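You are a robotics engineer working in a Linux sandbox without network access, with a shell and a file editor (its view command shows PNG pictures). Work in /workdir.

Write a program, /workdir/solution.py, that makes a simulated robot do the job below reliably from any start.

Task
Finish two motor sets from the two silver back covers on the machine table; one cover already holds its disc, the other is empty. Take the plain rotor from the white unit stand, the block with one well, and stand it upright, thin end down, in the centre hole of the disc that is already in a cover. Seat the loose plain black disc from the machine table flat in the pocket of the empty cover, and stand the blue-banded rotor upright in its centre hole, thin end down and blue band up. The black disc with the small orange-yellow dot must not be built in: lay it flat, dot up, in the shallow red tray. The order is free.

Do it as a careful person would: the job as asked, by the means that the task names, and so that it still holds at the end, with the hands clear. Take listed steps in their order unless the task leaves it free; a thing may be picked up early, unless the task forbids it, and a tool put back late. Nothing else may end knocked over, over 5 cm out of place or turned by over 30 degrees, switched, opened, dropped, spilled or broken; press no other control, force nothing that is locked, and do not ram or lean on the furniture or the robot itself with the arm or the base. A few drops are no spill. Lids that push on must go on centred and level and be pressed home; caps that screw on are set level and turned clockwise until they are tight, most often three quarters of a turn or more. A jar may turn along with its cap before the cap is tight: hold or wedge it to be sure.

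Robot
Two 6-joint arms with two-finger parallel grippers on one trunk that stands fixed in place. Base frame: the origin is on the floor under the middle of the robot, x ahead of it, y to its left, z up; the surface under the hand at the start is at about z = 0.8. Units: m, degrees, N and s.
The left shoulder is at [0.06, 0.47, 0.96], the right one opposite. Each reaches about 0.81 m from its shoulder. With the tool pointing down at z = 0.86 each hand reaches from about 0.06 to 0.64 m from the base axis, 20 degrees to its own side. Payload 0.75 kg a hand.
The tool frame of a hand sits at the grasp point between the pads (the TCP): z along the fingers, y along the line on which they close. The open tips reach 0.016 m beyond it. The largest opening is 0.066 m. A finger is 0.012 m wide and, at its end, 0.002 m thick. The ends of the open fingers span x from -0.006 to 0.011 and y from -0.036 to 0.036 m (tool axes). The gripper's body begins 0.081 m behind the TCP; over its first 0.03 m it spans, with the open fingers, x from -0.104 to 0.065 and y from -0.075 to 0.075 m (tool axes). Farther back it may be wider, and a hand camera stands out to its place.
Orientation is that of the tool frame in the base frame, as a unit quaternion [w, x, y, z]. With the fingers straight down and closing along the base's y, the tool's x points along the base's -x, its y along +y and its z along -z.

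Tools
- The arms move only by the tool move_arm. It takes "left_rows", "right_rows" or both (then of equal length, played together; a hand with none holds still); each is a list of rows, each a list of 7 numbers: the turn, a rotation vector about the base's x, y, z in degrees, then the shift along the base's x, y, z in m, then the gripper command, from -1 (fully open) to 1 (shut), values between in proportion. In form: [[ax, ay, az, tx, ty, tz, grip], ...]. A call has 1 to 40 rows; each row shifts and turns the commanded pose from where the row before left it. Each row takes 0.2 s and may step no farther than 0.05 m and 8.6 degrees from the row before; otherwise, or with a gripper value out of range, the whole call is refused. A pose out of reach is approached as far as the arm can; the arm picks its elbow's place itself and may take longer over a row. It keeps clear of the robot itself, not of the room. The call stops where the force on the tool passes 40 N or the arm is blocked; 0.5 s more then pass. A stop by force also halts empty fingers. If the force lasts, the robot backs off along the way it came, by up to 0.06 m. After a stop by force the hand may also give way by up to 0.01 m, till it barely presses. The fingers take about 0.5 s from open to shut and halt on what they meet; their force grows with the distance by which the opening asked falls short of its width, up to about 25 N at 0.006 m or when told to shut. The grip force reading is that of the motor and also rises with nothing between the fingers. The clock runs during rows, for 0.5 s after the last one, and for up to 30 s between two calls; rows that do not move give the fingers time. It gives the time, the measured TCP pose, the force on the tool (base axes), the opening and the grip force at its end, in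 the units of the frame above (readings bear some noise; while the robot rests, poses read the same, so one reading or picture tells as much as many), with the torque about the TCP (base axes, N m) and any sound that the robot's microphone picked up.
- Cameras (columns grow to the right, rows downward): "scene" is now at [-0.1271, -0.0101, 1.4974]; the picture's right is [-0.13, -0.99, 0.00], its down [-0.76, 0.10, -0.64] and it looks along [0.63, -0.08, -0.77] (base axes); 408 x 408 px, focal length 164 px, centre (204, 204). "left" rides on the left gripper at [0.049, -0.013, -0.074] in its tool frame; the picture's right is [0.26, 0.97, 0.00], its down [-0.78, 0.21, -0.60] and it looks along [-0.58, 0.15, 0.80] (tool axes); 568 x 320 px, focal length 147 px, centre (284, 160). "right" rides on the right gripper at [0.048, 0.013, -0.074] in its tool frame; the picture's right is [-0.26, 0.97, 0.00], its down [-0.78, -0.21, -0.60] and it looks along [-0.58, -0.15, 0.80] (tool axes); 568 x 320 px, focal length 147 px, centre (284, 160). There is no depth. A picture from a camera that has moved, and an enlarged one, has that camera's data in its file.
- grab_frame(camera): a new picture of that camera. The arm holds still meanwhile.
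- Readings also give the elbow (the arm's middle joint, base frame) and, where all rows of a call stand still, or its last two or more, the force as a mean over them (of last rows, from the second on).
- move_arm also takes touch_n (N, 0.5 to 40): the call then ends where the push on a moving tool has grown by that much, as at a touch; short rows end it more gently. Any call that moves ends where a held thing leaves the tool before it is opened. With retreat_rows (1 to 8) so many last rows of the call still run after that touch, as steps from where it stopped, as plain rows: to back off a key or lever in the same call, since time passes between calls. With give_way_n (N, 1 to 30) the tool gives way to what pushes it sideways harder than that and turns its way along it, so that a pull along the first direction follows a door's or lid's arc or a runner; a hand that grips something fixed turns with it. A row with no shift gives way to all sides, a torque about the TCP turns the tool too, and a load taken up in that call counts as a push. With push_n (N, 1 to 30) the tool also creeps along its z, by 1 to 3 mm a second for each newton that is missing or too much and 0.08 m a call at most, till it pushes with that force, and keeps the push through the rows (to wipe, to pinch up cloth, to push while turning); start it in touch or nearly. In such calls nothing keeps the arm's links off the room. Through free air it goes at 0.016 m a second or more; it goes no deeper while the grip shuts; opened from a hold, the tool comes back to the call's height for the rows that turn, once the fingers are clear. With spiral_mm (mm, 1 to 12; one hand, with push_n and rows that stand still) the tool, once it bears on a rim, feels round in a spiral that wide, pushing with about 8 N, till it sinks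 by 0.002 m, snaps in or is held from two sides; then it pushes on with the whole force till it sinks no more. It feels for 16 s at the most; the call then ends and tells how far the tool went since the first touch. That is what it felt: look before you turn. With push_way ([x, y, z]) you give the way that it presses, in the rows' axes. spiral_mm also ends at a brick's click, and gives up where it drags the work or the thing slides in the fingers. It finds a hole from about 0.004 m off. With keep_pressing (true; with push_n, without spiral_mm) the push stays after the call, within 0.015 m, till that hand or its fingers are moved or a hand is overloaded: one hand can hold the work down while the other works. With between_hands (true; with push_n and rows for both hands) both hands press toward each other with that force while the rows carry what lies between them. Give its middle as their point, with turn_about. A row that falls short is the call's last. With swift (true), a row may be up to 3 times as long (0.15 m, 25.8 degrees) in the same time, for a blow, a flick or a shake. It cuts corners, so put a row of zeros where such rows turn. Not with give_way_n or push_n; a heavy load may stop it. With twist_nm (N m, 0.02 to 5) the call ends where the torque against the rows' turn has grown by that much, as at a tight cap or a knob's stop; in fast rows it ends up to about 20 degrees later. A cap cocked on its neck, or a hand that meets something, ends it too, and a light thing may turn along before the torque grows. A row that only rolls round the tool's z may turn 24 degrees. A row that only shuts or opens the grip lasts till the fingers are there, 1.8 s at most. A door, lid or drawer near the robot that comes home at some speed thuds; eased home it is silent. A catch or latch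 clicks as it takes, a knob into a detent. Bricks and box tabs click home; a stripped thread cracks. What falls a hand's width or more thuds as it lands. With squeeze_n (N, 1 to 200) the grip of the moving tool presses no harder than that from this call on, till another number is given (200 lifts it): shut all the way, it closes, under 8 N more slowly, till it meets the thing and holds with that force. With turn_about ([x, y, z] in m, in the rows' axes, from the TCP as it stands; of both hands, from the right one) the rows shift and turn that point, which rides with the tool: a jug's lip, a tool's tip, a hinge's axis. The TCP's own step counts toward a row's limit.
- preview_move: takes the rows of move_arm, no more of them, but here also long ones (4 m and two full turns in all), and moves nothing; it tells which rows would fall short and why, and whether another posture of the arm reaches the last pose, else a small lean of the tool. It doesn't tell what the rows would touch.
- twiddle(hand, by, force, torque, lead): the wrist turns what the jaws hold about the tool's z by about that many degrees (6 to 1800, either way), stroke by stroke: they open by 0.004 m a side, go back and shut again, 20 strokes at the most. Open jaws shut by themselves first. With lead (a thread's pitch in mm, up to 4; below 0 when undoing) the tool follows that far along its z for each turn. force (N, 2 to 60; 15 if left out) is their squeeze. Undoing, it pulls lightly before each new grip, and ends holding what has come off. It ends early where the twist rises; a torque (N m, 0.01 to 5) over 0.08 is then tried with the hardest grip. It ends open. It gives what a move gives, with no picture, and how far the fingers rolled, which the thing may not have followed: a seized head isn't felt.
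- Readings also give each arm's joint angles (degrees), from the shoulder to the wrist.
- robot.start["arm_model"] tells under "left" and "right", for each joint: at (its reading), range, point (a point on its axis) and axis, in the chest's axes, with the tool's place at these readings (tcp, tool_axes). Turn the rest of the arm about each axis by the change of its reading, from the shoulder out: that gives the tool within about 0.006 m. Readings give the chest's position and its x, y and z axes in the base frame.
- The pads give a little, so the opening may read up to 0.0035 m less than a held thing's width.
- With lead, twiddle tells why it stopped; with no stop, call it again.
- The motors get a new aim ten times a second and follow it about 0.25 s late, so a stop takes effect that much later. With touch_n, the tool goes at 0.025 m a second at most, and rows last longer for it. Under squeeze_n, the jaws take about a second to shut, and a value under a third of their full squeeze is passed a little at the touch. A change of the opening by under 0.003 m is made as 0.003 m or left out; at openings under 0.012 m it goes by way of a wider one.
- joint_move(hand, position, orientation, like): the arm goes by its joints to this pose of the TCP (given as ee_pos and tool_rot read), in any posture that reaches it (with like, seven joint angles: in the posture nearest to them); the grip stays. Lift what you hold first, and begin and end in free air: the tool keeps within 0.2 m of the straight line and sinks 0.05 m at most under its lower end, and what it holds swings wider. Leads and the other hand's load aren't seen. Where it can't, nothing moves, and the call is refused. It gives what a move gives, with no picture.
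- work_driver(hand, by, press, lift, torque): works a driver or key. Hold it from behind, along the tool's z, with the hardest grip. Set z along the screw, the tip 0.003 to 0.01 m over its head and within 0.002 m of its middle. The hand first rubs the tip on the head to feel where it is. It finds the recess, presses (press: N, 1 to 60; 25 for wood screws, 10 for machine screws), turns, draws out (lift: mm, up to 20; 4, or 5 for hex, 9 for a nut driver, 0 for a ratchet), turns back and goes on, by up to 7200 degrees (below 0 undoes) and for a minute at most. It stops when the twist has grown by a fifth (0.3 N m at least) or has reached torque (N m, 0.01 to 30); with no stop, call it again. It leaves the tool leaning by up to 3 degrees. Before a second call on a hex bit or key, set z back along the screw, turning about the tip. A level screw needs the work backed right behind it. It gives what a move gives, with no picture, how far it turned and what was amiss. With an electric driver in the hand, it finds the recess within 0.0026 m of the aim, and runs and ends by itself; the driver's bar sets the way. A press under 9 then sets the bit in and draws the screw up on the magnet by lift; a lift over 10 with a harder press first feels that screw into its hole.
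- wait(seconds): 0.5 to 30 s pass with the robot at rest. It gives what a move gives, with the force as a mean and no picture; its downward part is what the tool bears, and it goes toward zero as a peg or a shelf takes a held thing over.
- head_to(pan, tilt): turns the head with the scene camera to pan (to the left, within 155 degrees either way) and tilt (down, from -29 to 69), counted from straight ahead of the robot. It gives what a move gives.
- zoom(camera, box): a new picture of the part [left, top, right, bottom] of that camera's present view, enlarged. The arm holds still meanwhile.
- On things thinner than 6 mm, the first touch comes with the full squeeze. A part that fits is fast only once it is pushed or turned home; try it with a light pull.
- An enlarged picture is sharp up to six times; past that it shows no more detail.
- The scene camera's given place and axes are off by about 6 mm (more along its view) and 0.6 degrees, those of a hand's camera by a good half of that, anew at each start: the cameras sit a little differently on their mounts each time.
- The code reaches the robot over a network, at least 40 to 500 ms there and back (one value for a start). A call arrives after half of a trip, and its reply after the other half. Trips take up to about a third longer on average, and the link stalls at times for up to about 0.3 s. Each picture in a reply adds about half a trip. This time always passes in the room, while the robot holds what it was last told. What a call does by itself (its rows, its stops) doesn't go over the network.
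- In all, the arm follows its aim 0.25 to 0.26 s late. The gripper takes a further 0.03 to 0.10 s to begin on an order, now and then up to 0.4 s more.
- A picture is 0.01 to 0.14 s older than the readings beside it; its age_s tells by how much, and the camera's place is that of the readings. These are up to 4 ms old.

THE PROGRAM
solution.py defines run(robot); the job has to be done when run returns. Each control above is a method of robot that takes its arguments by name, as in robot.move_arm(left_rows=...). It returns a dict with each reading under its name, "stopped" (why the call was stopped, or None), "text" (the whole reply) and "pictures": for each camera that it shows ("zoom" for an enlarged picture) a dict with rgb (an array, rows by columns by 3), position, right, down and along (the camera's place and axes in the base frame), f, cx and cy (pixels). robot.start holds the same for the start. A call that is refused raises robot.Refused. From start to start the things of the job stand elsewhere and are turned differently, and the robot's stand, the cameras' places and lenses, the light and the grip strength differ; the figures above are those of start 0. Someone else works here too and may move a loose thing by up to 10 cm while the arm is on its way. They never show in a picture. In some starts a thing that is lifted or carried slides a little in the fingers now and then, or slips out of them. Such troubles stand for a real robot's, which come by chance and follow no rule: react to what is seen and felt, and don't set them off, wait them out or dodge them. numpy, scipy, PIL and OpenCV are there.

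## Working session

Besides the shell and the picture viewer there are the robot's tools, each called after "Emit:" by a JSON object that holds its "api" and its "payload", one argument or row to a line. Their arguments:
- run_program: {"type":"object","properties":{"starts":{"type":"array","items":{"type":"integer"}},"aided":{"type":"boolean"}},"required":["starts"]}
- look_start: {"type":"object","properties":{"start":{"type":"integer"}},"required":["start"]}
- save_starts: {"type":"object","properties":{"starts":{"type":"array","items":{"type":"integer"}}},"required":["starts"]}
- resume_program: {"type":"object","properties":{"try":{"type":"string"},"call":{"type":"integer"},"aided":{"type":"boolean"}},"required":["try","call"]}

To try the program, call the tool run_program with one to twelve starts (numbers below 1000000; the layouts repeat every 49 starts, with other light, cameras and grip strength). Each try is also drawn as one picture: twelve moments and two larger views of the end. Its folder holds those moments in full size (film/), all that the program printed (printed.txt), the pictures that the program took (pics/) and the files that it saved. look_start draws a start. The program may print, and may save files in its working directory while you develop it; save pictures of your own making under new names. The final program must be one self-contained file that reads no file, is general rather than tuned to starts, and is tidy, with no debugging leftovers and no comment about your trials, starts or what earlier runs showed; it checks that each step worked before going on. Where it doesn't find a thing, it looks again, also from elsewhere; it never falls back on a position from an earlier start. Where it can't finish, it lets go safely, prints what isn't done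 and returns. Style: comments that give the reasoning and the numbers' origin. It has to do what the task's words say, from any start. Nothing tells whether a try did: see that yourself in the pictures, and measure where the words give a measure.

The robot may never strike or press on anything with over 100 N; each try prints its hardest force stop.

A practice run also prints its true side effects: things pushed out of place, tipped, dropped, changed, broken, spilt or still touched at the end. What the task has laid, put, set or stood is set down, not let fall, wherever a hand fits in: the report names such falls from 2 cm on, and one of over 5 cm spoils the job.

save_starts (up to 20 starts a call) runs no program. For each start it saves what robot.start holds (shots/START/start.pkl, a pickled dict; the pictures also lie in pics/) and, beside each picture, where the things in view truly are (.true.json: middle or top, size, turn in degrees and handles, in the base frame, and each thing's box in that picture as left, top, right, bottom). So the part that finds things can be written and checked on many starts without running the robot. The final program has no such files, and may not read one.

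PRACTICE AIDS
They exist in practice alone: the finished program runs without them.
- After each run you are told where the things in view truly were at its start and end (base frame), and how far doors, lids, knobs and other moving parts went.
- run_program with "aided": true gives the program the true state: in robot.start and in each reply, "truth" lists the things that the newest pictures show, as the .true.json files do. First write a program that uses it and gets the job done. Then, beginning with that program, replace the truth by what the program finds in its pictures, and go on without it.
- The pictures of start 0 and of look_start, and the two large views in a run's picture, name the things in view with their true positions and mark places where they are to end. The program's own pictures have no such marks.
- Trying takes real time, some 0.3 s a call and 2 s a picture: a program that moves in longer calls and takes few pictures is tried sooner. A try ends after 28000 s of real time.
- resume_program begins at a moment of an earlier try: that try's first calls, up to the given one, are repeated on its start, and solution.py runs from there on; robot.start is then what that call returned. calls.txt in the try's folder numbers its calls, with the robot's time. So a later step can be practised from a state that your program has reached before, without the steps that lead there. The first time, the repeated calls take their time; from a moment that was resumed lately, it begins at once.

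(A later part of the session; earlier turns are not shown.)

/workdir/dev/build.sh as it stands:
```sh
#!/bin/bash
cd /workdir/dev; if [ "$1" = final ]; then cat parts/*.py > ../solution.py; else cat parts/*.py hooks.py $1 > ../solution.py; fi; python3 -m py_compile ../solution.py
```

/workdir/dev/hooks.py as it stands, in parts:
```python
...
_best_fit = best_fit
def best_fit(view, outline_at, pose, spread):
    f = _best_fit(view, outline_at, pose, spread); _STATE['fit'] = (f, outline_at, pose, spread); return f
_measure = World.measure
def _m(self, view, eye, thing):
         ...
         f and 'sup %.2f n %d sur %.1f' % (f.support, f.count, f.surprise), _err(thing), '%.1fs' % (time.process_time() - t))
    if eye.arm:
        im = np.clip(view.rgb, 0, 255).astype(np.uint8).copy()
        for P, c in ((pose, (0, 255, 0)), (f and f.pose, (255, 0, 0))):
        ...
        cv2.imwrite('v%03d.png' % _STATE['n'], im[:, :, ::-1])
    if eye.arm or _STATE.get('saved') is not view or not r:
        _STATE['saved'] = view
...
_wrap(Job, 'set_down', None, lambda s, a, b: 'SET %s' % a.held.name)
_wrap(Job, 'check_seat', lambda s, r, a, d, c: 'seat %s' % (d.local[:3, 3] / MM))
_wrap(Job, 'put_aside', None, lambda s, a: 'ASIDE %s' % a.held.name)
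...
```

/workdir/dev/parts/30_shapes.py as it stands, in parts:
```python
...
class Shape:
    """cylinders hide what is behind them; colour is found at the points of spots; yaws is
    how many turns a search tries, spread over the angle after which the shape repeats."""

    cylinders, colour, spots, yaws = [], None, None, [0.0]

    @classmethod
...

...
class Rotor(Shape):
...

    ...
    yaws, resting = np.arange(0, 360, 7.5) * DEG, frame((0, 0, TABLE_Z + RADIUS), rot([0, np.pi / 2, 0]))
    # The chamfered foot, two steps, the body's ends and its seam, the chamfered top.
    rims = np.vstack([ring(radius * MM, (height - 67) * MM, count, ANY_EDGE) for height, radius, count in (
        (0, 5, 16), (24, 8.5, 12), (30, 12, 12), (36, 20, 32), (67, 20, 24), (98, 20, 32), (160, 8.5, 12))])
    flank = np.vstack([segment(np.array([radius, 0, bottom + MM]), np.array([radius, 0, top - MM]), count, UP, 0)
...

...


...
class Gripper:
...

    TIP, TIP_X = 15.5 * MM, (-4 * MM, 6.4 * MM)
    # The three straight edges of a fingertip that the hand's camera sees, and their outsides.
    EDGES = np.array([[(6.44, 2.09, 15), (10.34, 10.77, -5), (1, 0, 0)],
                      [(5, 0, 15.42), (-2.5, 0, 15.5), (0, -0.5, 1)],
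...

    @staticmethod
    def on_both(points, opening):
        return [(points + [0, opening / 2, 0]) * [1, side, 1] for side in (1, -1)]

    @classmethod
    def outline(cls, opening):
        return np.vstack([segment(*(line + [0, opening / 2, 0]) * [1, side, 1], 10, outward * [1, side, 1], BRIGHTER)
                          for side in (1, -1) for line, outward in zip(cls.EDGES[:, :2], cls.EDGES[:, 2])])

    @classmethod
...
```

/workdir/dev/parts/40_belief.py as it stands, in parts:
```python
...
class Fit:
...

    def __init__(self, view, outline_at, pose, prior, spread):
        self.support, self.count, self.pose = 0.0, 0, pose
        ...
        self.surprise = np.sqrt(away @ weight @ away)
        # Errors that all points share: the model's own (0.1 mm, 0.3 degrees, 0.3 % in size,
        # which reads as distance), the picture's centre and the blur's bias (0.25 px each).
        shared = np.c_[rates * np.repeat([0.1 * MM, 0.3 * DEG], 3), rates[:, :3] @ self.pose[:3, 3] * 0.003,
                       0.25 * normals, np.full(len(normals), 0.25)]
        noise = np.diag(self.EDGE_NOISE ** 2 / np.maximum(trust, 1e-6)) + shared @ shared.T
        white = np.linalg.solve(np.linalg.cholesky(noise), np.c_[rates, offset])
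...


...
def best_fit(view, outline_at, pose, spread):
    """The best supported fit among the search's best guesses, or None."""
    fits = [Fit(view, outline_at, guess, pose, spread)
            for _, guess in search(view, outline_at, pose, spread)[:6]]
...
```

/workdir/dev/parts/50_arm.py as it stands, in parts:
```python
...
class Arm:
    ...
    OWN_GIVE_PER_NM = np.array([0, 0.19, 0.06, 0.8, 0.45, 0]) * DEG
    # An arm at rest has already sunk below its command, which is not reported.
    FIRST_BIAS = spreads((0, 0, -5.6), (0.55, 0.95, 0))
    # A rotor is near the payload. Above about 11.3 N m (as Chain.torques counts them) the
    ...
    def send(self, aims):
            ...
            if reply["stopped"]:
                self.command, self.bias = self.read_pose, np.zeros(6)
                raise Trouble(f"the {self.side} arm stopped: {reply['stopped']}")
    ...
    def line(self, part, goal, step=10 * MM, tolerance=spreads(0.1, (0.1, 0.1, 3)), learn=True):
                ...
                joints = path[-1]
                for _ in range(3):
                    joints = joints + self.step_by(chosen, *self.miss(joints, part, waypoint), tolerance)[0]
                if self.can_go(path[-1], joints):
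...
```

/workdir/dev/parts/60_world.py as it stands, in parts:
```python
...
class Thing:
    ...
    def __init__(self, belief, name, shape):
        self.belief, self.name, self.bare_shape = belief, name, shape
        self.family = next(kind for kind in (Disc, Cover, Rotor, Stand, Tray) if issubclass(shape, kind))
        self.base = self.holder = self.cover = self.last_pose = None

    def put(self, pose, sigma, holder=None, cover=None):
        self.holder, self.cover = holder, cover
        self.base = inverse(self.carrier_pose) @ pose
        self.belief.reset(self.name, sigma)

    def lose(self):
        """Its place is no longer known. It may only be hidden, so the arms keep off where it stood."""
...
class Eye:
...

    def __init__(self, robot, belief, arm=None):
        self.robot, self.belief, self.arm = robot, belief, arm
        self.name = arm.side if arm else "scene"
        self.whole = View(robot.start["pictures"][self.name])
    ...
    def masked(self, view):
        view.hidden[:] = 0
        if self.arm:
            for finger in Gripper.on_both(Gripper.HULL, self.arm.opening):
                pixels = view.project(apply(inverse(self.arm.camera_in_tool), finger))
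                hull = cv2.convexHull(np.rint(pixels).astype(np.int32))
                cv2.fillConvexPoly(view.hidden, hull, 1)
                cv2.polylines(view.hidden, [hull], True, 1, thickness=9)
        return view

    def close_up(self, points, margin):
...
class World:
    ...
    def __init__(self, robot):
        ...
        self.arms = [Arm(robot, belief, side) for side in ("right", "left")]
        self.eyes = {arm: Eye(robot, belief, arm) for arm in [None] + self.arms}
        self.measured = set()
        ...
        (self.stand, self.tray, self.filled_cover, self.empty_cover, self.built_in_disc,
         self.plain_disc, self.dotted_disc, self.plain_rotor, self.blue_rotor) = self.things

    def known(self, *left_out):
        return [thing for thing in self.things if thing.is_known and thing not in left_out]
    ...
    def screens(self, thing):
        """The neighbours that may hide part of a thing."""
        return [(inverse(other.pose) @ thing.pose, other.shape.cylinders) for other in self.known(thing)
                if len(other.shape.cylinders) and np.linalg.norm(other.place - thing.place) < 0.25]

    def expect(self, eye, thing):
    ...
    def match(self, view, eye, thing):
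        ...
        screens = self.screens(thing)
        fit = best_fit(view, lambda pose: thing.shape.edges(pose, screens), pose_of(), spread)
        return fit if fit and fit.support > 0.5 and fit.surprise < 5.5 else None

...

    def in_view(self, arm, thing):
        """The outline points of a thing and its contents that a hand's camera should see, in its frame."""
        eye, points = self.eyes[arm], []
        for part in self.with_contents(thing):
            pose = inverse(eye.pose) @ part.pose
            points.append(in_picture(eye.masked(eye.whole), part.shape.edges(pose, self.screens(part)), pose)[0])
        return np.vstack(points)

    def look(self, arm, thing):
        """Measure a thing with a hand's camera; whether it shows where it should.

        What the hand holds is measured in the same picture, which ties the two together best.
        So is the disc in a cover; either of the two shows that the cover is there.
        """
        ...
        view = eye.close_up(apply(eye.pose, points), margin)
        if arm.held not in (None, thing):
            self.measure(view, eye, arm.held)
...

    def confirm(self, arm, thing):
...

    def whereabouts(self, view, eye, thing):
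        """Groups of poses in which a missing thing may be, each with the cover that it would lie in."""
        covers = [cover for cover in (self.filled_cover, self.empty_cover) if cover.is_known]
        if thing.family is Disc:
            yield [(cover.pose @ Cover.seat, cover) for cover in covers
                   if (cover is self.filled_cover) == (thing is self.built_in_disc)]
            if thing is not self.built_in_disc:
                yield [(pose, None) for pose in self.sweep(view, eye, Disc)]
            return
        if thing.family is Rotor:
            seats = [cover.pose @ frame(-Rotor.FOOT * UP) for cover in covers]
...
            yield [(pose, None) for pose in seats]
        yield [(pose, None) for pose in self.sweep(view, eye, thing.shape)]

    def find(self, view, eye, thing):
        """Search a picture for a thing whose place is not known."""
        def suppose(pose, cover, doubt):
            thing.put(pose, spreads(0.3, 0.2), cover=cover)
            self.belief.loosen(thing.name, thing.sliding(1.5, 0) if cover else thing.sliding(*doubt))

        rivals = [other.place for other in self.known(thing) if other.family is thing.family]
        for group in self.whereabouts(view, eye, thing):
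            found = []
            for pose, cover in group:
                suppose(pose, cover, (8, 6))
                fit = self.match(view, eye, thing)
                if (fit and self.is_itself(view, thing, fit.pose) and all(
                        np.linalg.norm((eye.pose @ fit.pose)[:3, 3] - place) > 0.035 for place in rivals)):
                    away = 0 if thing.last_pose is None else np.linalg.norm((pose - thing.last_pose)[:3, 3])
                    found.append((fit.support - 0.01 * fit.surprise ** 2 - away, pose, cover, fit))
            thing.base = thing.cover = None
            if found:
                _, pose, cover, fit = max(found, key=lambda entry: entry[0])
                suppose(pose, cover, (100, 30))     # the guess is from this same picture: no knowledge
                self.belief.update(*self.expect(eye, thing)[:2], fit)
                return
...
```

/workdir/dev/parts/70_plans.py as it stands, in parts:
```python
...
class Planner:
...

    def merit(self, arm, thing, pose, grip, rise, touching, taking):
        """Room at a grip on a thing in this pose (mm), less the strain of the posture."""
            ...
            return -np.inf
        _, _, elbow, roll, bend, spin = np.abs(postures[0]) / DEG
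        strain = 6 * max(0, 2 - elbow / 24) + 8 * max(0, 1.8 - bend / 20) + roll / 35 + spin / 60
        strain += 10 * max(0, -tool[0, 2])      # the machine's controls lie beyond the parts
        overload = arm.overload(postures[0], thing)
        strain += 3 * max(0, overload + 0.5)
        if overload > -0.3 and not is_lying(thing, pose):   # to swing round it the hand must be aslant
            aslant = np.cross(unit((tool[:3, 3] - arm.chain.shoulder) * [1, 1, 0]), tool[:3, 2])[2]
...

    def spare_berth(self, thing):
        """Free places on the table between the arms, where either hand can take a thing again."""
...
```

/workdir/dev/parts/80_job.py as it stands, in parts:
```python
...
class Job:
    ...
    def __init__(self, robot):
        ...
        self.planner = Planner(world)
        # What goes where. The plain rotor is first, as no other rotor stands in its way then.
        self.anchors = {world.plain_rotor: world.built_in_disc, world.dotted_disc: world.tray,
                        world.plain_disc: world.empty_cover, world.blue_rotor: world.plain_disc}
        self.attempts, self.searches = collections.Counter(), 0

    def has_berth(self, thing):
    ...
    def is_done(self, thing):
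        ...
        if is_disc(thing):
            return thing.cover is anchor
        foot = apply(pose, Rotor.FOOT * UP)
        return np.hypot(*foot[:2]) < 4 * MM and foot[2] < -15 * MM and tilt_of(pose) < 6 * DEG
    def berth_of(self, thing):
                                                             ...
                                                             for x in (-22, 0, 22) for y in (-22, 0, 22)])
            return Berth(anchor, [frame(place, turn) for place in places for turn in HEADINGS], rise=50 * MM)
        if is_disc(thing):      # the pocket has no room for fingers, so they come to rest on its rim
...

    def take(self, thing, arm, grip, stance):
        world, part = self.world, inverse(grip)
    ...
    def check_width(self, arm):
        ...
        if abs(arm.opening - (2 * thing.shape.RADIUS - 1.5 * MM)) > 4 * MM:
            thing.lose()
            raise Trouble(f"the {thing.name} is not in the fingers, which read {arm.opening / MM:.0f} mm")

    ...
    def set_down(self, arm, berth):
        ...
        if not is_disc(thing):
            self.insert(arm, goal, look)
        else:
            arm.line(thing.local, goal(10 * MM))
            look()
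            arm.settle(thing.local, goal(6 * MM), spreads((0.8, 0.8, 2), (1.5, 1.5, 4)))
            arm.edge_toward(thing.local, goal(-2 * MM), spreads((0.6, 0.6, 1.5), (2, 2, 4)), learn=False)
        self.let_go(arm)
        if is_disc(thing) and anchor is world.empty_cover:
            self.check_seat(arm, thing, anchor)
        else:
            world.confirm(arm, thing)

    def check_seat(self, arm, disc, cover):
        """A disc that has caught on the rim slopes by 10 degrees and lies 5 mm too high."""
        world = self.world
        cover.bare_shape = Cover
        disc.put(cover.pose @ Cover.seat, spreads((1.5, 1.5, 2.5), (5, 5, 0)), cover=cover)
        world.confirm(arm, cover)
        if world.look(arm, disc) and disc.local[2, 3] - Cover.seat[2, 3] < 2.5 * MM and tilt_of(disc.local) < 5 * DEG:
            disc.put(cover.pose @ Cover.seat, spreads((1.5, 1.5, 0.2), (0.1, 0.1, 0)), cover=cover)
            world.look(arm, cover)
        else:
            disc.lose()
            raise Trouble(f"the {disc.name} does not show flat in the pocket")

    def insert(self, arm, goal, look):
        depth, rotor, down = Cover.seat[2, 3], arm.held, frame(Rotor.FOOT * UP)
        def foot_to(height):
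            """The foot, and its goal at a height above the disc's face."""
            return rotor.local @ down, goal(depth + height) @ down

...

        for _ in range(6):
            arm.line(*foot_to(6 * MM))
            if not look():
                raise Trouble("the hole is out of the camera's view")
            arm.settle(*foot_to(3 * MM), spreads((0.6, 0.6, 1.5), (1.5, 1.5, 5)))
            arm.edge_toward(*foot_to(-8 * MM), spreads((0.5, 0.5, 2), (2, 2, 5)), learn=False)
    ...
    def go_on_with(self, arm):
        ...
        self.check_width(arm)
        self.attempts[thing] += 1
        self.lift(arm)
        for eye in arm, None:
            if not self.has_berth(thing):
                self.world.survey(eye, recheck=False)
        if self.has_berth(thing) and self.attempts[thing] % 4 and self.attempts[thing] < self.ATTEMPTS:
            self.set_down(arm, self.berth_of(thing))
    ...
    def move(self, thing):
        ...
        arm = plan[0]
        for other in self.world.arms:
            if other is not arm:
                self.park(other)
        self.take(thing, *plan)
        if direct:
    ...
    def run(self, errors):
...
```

```bash
cd /workdir/dev; cat > ed.py <<'E'
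def sub(p,*pairs):
    p='/workdir/dev/'+p;s=open(p).read()
    for a,b in pairs:
        assert s.count(a)==1,(p,a,s.count(a))
        s=s.replace(a,b)
    open(p,'w').write(s)
E
python3 - <<'E'
from ed import sub
sub('parts/50_arm.py',("self.command, self.bias = self.read_pose, np.zeros(6)","self.command, self.bias = self.read_pose, self.FIRST_BIAS"),
("    # An arm at rest has already sunk below its command, which is not reported.\n","    # At the start and after a stop the arm has already sunk below its command, which is not reported.\n"))
sub('parts/30_shapes.py',
('''    how many turns a search tries, spread over the angle after which the shape repeats."""

    cylinders, colour, spots, yaws = [], None, None, [0.0]
''','''    how many turns a search tries, spread over the angle after which the shape repeats; misfit
    is the share by which a fitted outline may be off in size."""

    cylinders, colour, spots, yaws, misfit = [], None, None, [0.0], 0.003
'''),
('''    # The chamfered foot, two steps, the body's ends and its seam, the chamfered top.
''','''    misfit = 0.03       # as the light falls, the end plates show one edge or the other
    # The chamfered foot, two steps, the body's end plates and its seam, the chamfered top.
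'''),
('''        (0, 5, 16), (24, 8.5, 12), (30, 12, 12), (36, 20, 32), (67, 20, 24), (98, 20, 32), (160, 8.5, 12))])''',
'''        (0, 5, 16), (24, 8.5, 12), (30, 12, 12), (36, 20, 24), (38.2, 20, 20), (67, 20, 24), (95.8, 20, 20),
        (98, 20, 24), (160, 8.5, 12))])'''))
sub('parts/40_belief.py',
("    def __init__(self, view, outline_at, pose, prior, spread):","    def __init__(self, view, outline_at, pose, prior, spread, misfit):"),
('''        # Errors that all points share: the model's own (0.1 mm, 0.3 degrees, 0.3 % in size,
        # which reads as distance), the picture's centre and the blur's bias (0.25 px each).
        shared = np.c_[rates * np.repeat([0.1 * MM, 0.3 * DEG], 3), rates[:, :3] @ self.pose[:3, 3] * 0.003,
                       0.25 * normals, np.full(len(normals), 0.25)]
''','''        # Errors that all points share: the model's own (0.1 mm, 0.3 degrees), its misfit (which
        # reads as distance, or as a lean toward the eye), the picture's centre and the blur's
        # bias (0.25 px each).
        sight = self.pose[:3, 3]
        shared = np.c_[rates * spreads(0.1, 0.3), misfit * rates[:, :3] @ sight,
                       misfit * rates[:, 3:] @ np.cross(unit(sight), self.pose[:3, 2]),
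                       0.25 * normals, np.full(len(normals), 0.25)]
'''),
("def best_fit(view, outline_at, pose, spread):","def best_fit(view, outline_at, pose, spread, misfit=Shape.misfit):"),
("Fit(view, outline_at, guess, pose, spread)","Fit(view, outline_at, guess, pose, spread, misfit)"))
sub('parts/60_world.py',
('''    def __init__(self, robot, belief, arm=None):
        self.robot, self.belief, self.arm = robot, belief, arm
''','''    def __init__(self, robot, belief, arm, arms):
        self.robot, self.belief, self.arm, self.arms_in_view = robot, belief, arm, [arm] if arm else arms
'''),
('''        view.hidden[:] = 0
        if self.arm:
            for finger in Gripper.on_both(Gripper.HULL, self.arm.opening):
                pixels = view.project(apply(inverse(self.arm.camera_in_tool), finger))
                hull = cv2.convexHull(np.rint(pixels).astype(np.int32))
                cv2.fillConvexPoly(view.hidden, hull, 1)
                cv2.polylines(view.hidden, [hull], True, 1, thickness=9)
        return view
''','''        """The view with those fingers marked that are nearer than what they hold."""
        view.hidden[:] = 0
        for arm in self.arms_in_view:
            tool = inverse(self.pose) @ arm.tool
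            for finger in Gripper.on_both(Gripper.HULL, arm.opening):
                if np.linalg.norm(apply(tool, finger).mean(0)) < np.linalg.norm(tool[:3, 3]):
                    hull = cv2.convexHull(np.rint(view.project(apply(tool, finger))).astype(np.int32))
                    cv2.fillConvexPoly(view.hidden, hull, 1)
                    cv2.polylines(view.hidden, [hull], True, 1, thickness=9)
        return view
'''),
("Eye(robot, belief, arm) for","Eye(robot, belief, arm, self.arms) for"),
("pose_of(), spread)\n        return fit if","pose_of(), spread, thing.shape.misfit)\n        return fit if"),
('''    def in_view(self, arm, thing):
        """The outline points of a thing and its contents that a hand's camera should see, in its frame."""
        eye, points = self.eyes[arm], []
        for part in self.with_contents(thing):
            pose = inverse(eye.pose) @ part.pose
            points.append(in_picture(eye.masked(eye.whole), part.shape.edges(pose, self.screens(part)), pose)[0])
''','''    def in_view(self, arm, thing, view=None):
        """The outline points of a thing and its contents that a camera should see, in its frame."""
        eye, points = self.eyes[arm], []
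        view = view or eye.masked(eye.whole)
        for part in self.with_contents(thing):
            pose = inverse(eye.pose) @ part.pose
            points.append(in_picture(view, part.shape.edges(pose, self.screens(part)), pose)[0])
'''),
('''        """Measure a thing with a hand's camera; whether it shows where it should.

        What the hand holds is measured in the same picture, which ties the two together best.
''','''        """Measure a thing with a hand's camera, or the head's; whether it shows where it should.

        What a hand holds is measured in the same picture, which ties the two together best.
'''),
('''        if arm.held not in (None, thing):
            self.measure(view, eye, arm.held)
        return any([self.measure(view, eye, part) for part in self.with_contents(thing)])
''','''        shows = any([self.measure(view, eye, part) for part in self.with_contents(thing)])
        for load in self.known(thing):
            if load.holder and len(self.in_view(arm, load, view)) > 0.6 * len(self.in_view(arm, load)):
                self.measure(view, eye, load)
        return shows
'''))
sub('parts/70_plans.py',
('''        if overload > -0.3 and not''','''        if not (taking or is_disc(thing) or is_lying(thing, pose)):     # the head has to see it from the side
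            sight = unit((pose - self.world.eyes[None].pose)[:3, 3] * [1, 1, 0])
            strain += 15 * max(0, 0.8 - abs(np.cross(sight, tool[:3, 0] * [1, 1, 0] / np.hypot(*tool[:2, 0]))[2]))
        if overload > -0.3 and not'''))
sub('parts/80_job.py',
("for turn in HEADINGS], rise=50 * MM)","for turn in HEADINGS], rise=45 * MM)"),
('''            arm.line(thing.local, goal(10 * MM))
            look()
            arm.settle(thing.local, goal(6 * MM), spreads((0.8, 0.8, 2), (1.5, 1.5, 4)))
            arm.edge_toward(thing.local, goal(-2 * MM), spreads((0.6, 0.6, 1.5), (2, 2, 4)), learn=False)
''','''            arm.line(thing.local, goal(10 * MM))
            look()
            self.lower_disc(arm, goal, 0.8 if anchor is world.empty_cover else 4)
'''),
('''    def check_seat(self''','''    def lower_disc(self, arm, goal, play):
        """Centre it to within the play (mm) and bring it down, till it rests or is about to."""
        disc = arm.held
        arm.settle(disc.local, goal(5 * MM), spreads((play, play, 2), (1.5, 1.5, 4)))
        for _ in range(4):
            arm.edge_toward(disc.local, goal(-2 * MM), spreads((0.6, 0.6, 1.5), (2, 2, 4)), learn=False)
            off = -arm.miss(arm.joints, disc.local, goal(0))[0][:3] / MM
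            if off[2] < 3 and np.hypot(*off[:2]) < 1.3 * play or off[2] < 0.5:
                break

    def check_seat(self'''),
('''        for _ in range(6):
            arm.line(*foot_to(6 * MM))
            if not look():
                raise Trouble("the hole is out of the camera's view")
''','''        # The hand's camera is unsure along its line of sight, which the head sees from the side.
        # If the foot still lands on the hub, the hole is felt for along that line.
        for ahead in np.array([0, 0, 2.5, -2.5, 5, -5]) * MM:
            aside = ahead * unit(arm.tool[:3, 2] * [1, 1, 0])
            arm.line(*foot_to(6 * MM))
            if not any([look(), self.world.look(None, cover)]):
                raise Trouble("no camera shows the hole")
'''),
("def insert(self, arm, goal, look):","def insert(self, arm, cover, goal, look):"),
("self.insert(arm, goal, look)","self.insert(arm, anchor, goal, look)"),
("            return rotor.local @ down, goal(depth + height) @ down","            return rotor.local @ down, shifted(goal(depth + height) @ down, aside)"),
('''        for _ in range(3):
            arm.line(*foot_to(-depth - 3 * MM)''','''        aside = rotor.pose @ down - goal(0) @ down      # the foot itself now marks the hole
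        aside = aside[:3, 3] * [1, 1, 0] if ahead else 0
        for _ in range(3):
            arm.line(*foot_to(-depth - 3 * MM)'''))
sub('hooks.py',("def best_fit(view, outline_at, pose, spread):\n    f = _best_fit(view, outline_at, pose, spread)","def best_fit(view, outline_at, pose, spread, *a):\n    f = _best_fit(view, outline_at, pose, spread, *a)"),
("    if eye.arm:\n        im =","    if eye.arm or thing.holder:\n        im ="),
("if eye.arm or _STATE.get('saved')","if eye.arm or thing.holder or _STATE.get('saved')"))
E
sed -n '/def insert/,/def let_go/p' parts/80_job.py
```

```text
    def insert(self, arm, cover, goal, look):
        depth, rotor, down = Cover.seat[2, 3], arm.held, frame(Rotor.FOOT * UP)

        def foot_to(height):
            """The foot, and its goal at a height above the disc's face."""
            return rotor.local @ down, shifted(goal(depth + height) @ down, aside)

        def height():
            return -arm.miss(arm.joints, *foot_to(0))[0][2]

        # The hand's camera is unsure along its line of sight, which the head sees from the side.
        # If the foot still lands on the hub, the hole is felt for along that line.
        for ahead in np.array([0, 0, 2.5, -2.5, 5, -5]) * MM:
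            aside = ahead * unit(arm.tool[:3, 2] * [1, 1, 0])
            arm.line(*foot_to(6 * MM))
            if not any([look(), self.world.look(None, cover)]):
                raise Trouble("no camera shows the hole")
            arm.settle(*foot_to(3 * MM), spreads((0.6, 0.6, 1.5), (1.5, 1.5, 5)))
            arm.edge_toward(*foot_to(-8 * MM), spreads((0.5, 0.5, 2), (2, 2, 5)), learn=False)
            if height() < -3 * MM:
                break
        else:
            raise Trouble("the rotor does not go in")
        aside = rotor.pose @ down - goal(0) @ down      # the foot itself now marks the hole
        aside = aside[:3, 3] * [1, 1, 0] if ahead else 0
        for _ in range(3):
            arm.line(*foot_to(-depth - 3 * MM), step=3 * MM, learn=False)
            if height() < -depth + 3 * MM:
                break

    def let_go(self, arm):
```

```bash
cd /workdir/dev; python3 - <<'E'
from ed import sub
sub('parts/80_job.py',
('''        aside = rotor.pose @ down - goal(0) @ down      # the foot itself now marks the hole
        aside = aside[:3, 3] * [1, 1, 0] if ahead else 0
''',''),
('''        # What goes where. The plain rotor is first, as no other rotor stands in its way then.
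        self.anchors = {world.plain_rotor: world.built_in_disc, world.dotted_disc: world.tray,
                        world.plain_disc: world.empty_cover, world.blue_rotor: world.plain_disc}
        self.attempts, self.searches = collections.Counter(), 0
''','''        # What goes where, in this order: no rotor stands in the way of the first one, and the
        # pocket is filled before the dotted disc passes over it and might fall in.
        self.anchors = {world.plain_rotor: world.built_in_disc, world.plain_disc: world.empty_cover,
                        world.dotted_disc: world.tray, world.blue_rotor: world.plain_disc}
        self.attempts, self.searches, self.fallen = collections.Counter(), 0, set()
'''),
("            return thing.cover is anchor\n","            return thing.is_seated and thing.cover is anchor\n"),
('''            thing.lose()
            raise Trouble(f"the {thing.name} is not in''','''            if thing is self.world.dotted_disc and thing.place[2] > TABLE_Z + 25 * MM:
                self.fallen.add(thing)      # even if it has landed in the tray, it is to be laid there
            thing.lose()
            raise Trouble(f"the {thing.name} is not in'''),
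('''            self.check_seat(arm, thing, anchor)
        else:
            world.confirm(arm, thing)
''','''            thing.put(anchor.pose @ Cover.seat, spreads((1.5, 1.5, 0), 0), cover=anchor)
            self.check_seat(arm, thing)
        else:
            world.confirm(arm, thing)
'''),
('''    def check_seat(self, arm, disc, cover):
        """A disc that has caught on the rim slopes by 10 degrees and lies 5 mm too high."""
        world = self.world
        cover.bare_shape = Cover
        disc.put(cover.pose @ Cover.seat, spreads((1.5, 1.5, 2.5), (5, 5, 0)), cover=cover)
        world.confirm(arm, cover)
        if world.look(arm, disc) and disc.local[2, 3] - Cover.seat[2, 3] < 2.5 * MM and tilt_of(disc.local) < 5 * DEG:
            disc.put(cover.pose @ Cover.seat, spreads((1.5, 1.5, 0.2), (0.1, 0.1, 0)), cover=cover)
            world.look(arm, cover)
        else:
            disc.lose()
            raise Trouble(f"the {disc.name} does not show flat in the pocket")
''','''    def check_seat(self, arm, disc):
        """A disc that has caught on the pocket's rim slopes by 10 degrees and lies 5 mm too high."""
        world, cover = self.world, disc.cover
        world.belief.loosen(disc.name, spreads((1.5, 1.5, 3), (6, 6, 0)))
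        world.confirm(arm, cover)
        if not world.look(arm, disc):
            disc.lose()
            raise Trouble(f"the {disc.name} does not show in the pocket")
        if disc.local[2, 3] - Cover.seat[2, 3] < 2.5 * MM and tilt_of(disc.local) < 5 * DEG:
            disc.is_seated = True
            disc.put(cover.pose @ Cover.seat, spreads((1.5, 1.5, 0.2), (0.1, 0.1, 0)), cover=cover)
            world.look(arm, cover)

    def push_home(self, disc):
        """Look closely at a disc that lies over the pocket. If it has caught on the rim, the shut
        fingertips push its high edge toward the middle, where it drops in."""
        cover, height = disc.cover, Cover.TOP + 4 * MM

        def point_at(*places):
            arm, axes = self.planner.pointer(places, (disc, cover))
            self.make_way(arm)
            self.planner.travel(arm, frame(places[0], axes) @ inverse(Gripper.POINT))
            return arm, Gripper.POINT @ frame(axes=axes.T)

        arm, _ = point_at(cover.place + 75 * MM * UP)
        self.check_seat(arm, disc)
        if not disc.is_seated:
            high = -unit(disc.pose[:3, 2] * [1, 1, 0])
            start = (disc.place - cover.place) * [1, 1, 0] + (Disc.RADIUS + 12 * MM) * high + height * UP
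            end = (Cover.POCKET - 3 * MM) * high + height * UP
            arm, tip = point_at(*(cover.place + place for place in (start + 30 * MM * UP, start, end)))
            self.world.confirm(arm, cover)
            arm.set_jaws(0)
            arm.line(tip, frame(cover.place + start))
            arm.settle(tip, frame(cover.place + start), spreads((3, 3, 1), 5))
            arm.line(tip, frame(cover.place + end), step=2 * MM)
            arm.line(tip, frame(cover.place + 75 * MM * UP))
            arm.set_jaws(opening_for(disc))
            disc.put(cover.pose @ Cover.seat, spreads((1.5, 1.5, 0), 0), cover=cover)
            self.check_seat(arm, disc)
'''),
('''        self.attempts[thing] += 1
        berth = self.berth_of(thing)
''','''        self.attempts[thing] += 1
        self.fallen.discard(thing)
        if thing.cover is self.anchors[thing] and np.hypot(*thing.local[:2, 3]) < Cover.POCKET:
            return self.push_home(thing)
        berth = self.berth_of(thing)
'''),
('''        for other in self.world.arms:
            if other is not arm:
                self.park(other)
        self.take(thing, *plan)''','''        self.make_way(arm)
        self.take(thing, *plan)'''),
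('''    def take(self, thing, arm''','''    def make_way(self, arm):
        for other in self.world.arms:
            if other is not arm:
                self.park(other)

    def take(self, thing, arm'''),
("                         and not self.is_done(thing) and self.attempts[thing] < self.ATTEMPTS]","                         and (thing in self.fallen or not self.is_done(thing)) and self.attempts[thing] < self.ATTEMPTS]"))
sub('parts/30_shapes.py',("    TIP, TIP_X = 15.5 * MM, (-4 * MM, 6.4 * MM)\n","    TIP, TIP_X = 15.5 * MM, (-4 * MM, 6.4 * MM)\n    POINT = frame((np.mean(TIP_X), 0, TIP))     # the end of the shut fingers\n"))
sub('parts/60_world.py',
('''        self.base = self.holder = self.cover = self.last_pose = None

''','''        self.base = self.holder = self.cover = self.last_pose = None
        self.is_seated = False      # known to lie flat in its cover's pocket

'''),
('''        self.base = inverse(self.carrier_pose) @ pose
''','''        self.base = inverse(self.carrier_pose) @ pose
        if cover:
            cover.is_filled = True
''') if 0 else ('''        self.plain_disc, self.dotted_disc, self.plain_rotor, self.blue_rotor) = self.things
''','''        self.plain_disc, self.dotted_disc, self.plain_rotor, self.blue_rotor) = self.things
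        self.built_in_disc.is_seated = True
'''),
('''        """The neighbours that may hide part of a thing."""
        return [(inverse(other.pose) @ thing.pose, other.shape.cylinders) for other in self.known(thing)
                if len(other.shape.cylinders) and np.linalg.norm(other.place - thing.place) < 0.25]
''','''        """The neighbours that may hide part of a thing."""
        return [(inverse(other.pose) @ thing.pose, other.shape.cylinders) for other in self.known(thing)
                if len(other.shape.cylinders) and np.linalg.norm(other.place - thing.place) < 0.25]
'''))
s=open('parts/60_world.py').read()
i=s.index("    def whereabouts(");j=s.index("        rivals = ")
s=s[:i]+'''    def whereabouts(self, view, eye, thing):
        """Groups of (pose, cover it lies in, whether it may slope) in which a missing thing may be.

        A thing that has fallen may lie aslant on another. That is the last thing to suppose.
        """
        covers = [cover for cover in (self.filled_cover, self.empty_cover) if cover.is_known]
        if thing.is_seated:
            own = self.filled_cover if thing is self.built_in_disc else self.empty_cover
            yield [(own.pose @ Cover.seat, own, False)] if own.is_known else []
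            return
        if thing.family is Rotor:
            seats = [cover.pose @ frame(-Rotor.FOOT * UP) for cover in covers]
            seats += [self.stand.pose @ Stand.seat] if self.stand.is_known else []
            yield [(pose, None, False) for pose in seats]
        poses = self.sweep(view, eye, thing.shape)
        yield [(pose, None, False) for pose in poses]
        if thing.family is Disc:
            yield [(shifted(cover.pose @ Cover.seat, 5 * MM * UP), cover, True) for cover in covers]
        if thing.family in (Disc, Rotor) and thing.was_seen:
            yield [(shifted(pose, 8 * MM * UP), None, True) for pose in poses]

    def find(self, view, eye, thing):
        """Search a picture for a thing whose place is not known."""
        def suppose(pose, cover, slopes, shift, turn):
            thing.put(pose, spreads(0.3, 0.2), cover=cover)
            self.belief.loosen(thing.name, thing.sliding(1.5, 0) if thing.is_seated else thing.sliding(shift, turn))
            if slopes:
                self.belief.loosen(thing.name, spreads(4 if cover else 8, (8, 8, 0)) + thing.sliding(5, 0))

'''+s[j:]
open('parts/60_world.py','w').write(s)
sub('parts/60_world.py',
('''        rivals = [other.place for other in self.known(thing) if other.family is thing.family]
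''','''        rivals = [other.place for other in self.known(thing) if other.family is thing.family]
'''),
('''            for pose, cover in group:
                suppose(pose, cover, (8, 6))
''','''            for guess in group:
                suppose(*guess, 8, 6)
'''),
("np.linalg.norm((pose - thing.last_pose)[:3, 3])\n                    found.append((fit.support - 0.01 * fit.surprise ** 2 - away, pose, cover, fit))","np.linalg.norm((guess[0] - thing.last_pose)[:3, 3])\n                    found.append((fit.support - 0.01 * fit.surprise ** 2 - away, guess, fit))"),
('''                _, pose, cover, fit = max(found, key=lambda entry: entry[0])
                suppose(pose, cover, (100, 30))     # the guess is from this same picture: no knowledge
''','''                _, guess, fit = max(found, key=lambda entry: entry[0])
                suppose(*guess, 100, 30)    # the guess is from this same picture, so it is no knowledge
'''),
("        if thing.family in (Disc, Rotor) and thing.was_seen:","        if thing.family in (Disc, Rotor):"),
('''        self.belief, self.name, self.bare_shape = belief, name, shape
        self.family = next(kind for kind in (Disc, Cover, Rotor, Stand, Tray) if issubclass(shape, kind))
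''','''        self.belief, self.name, self.bare_shape = belief, name, shape
        self.family = next(kind for kind in (Disc, Cover, Rotor, Stand, Tray) if issubclass(shape, kind))
'''))
sub('parts/80_job.py',("            disc.is_seated = True\n","            disc.is_seated, cover.bare_shape = True, Cover\n"))
sub('parts/70_plans.py',
('''        _, _, elbow, roll, bend, spin = np.abs(postures[0]) / DEG
        strain = 6 * max(0, 2 - elbow / 24) + 8 * max(0, 1.8 - bend / 20) + roll / 35 + spin / 60
        strain += 10 * max(0, -tool[0, 2])      # the machine's controls lie beyond the parts
        overload = arm.overload(postures[0], thing)
        strain += 3 * max(0, overload + 0.5)
''','''        overload = arm.overload(postures[0], thing)
        strain = self.strain(postures[0], tool) + 3 * max(0, overload + 0.5)
'''),
('''    def merit(self, arm''','''    @staticmethod
    def strain(joints, tool):
        """What counts against a posture (in mm of room): a straight elbow or wrist, long rolls,
        and a hand that points back from beyond the parts, where the machine's controls are."""
        _, _, elbow, roll, bend, spin = np.abs(joints) / DEG
        return (6 * max(0, 2 - elbow / 24) + 8 * max(0, 1.8 - bend / 20) + roll / 35 + spin / 60
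                + 10 * max(0, -tool[0, 2]))

    def merit(self, arm'''),
('''    def spare_berth(self''','''    def pointer(self, places, touching):
        """The arm and the tool's axes with which the fingertips best reach all these places."""
        options = []
        for arm, turn, lean in itertools.product(self.world.arms, HEADINGS, (5, 20, 35)):
            axes = turn @ attitude(0, lean * DEG)
            postures = [arm.joints_for(frame(place, axes) @ inverse(Gripper.POINT)) for place in places]
            if all(joints is not None for joints in postures):
                room = min(self.AMPLE, *(self.room(arm, joints, 0, touching=touching) for joints in postures))
                if room > self.LEAST:
                    options.append((room / MM - self.strain(postures[0], axes) - 0.1 * lean, (arm, axes)))
        if not options:
            raise Trouble("no fingertip gets there")
        return max(options, key=lambda option: option[0])[1]

    def spare_berth(self'''))
sub('hooks.py',("lambda s, r, a, d, c: 'seat %s' % (d.local[:3, 3] / MM))","lambda s, r, a, d: 'seat %s %s' % (d.is_seated, d.local[:3, 3] / MM))\n_wrap(Job, 'push_home', None, lambda s, d: 'PUSH')"))
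E
./build.sh; sed -n '/def find/,/def survey/p' parts/60_world.py
```

```text
    def find(self, view, eye, thing):
        """Search a picture for a thing whose place is not known."""
        def suppose(pose, cover, slopes, shift, turn):
            thing.put(pose, spreads(0.3, 0.2), cover=cover)
            self.belief.loosen(thing.name, thing.sliding(1.5, 0) if thing.is_seated else thing.sliding(shift, turn))
            if slopes:
                self.belief.loosen(thing.name, spreads(4 if cover else 8, (8, 8, 0)) + thing.sliding(5, 0))

        rivals = [other.place for other in self.known(thing) if other.family is thing.family]
        for group in self.whereabouts(view, eye, thing):
            found = []
            for guess in group:
                suppose(*guess, 8, 6)
                fit = self.match(view, eye, thing)
                if (fit and self.is_itself(view, thing, fit.pose) and all(
                        np.linalg.norm((eye.pose @ fit.pose)[:3, 3] - place) > 0.035 for place in rivals)):
                    away = 0 if thing.last_pose is None else np.linalg.norm((guess[0] - thing.last_pose)[:3, 3])
                    found.append((fit.support - 0.01 * fit.surprise ** 2 - away, guess, fit))
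            thing.base = thing.cover = None
            if found:
                _, guess, fit = max(found, key=lambda entry: entry[0])
                suppose(*guess, 100, 30)    # the guess is from this same picture, so it is no knowledge
                self.belief.update(*self.expect(eye, thing)[:2], fit)
                return

    def survey(self, arm=None, recheck=True):
```

```bash
cd /workdir/dev && wc -l parts/*.py hooks.py && ls /workdir && cat build.sh lg.sh ed.py
```

```text
  177 parts/10_geometry.py
  122 parts/20_pictures.py
  275 parts/30_shapes.py
  148 parts/40_belief.py
  198 parts/50_arm.py
  339 parts/60_world.py
  237 parts/70_plans.py
  335 parts/80_job.py
   89 hooks.py
 1920 total
__pycache__
dev
lay.py
pics
runs
shots
solution.py
start0
#!/bin/bash
cd /workdir/dev; if [ "$1" = final ]; then cat parts/*.py > ../solution.py; else cat parts/*.py hooks.py $1 > ../solution.py; fi; python3 -m py_compile ../solution.py
#!/bin/bash
# lg.sh RUN_startS [from] [to]
cat /workdir/runs/$1/log.txt | sed 's/  */ /g; s/\[ /[/g; s/ \]/]/g; s/blue-banded/blue/; s/ true \[[^]]*\]//; s/\.\([] ]\)/\1/g; s/ [0-9.]*s$//' | cut -c1-170 | sed -n "${2:-1},${3:-\$}p"
def sub(p,*pairs):
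    p='/workdir/dev/'+p;s=open(p).read()
    for a,b in pairs:
        assert s.count(a)==1,(p,a,s.count(a))
        s=s.replace(a,b)
    open(p,'w').write(s)
```

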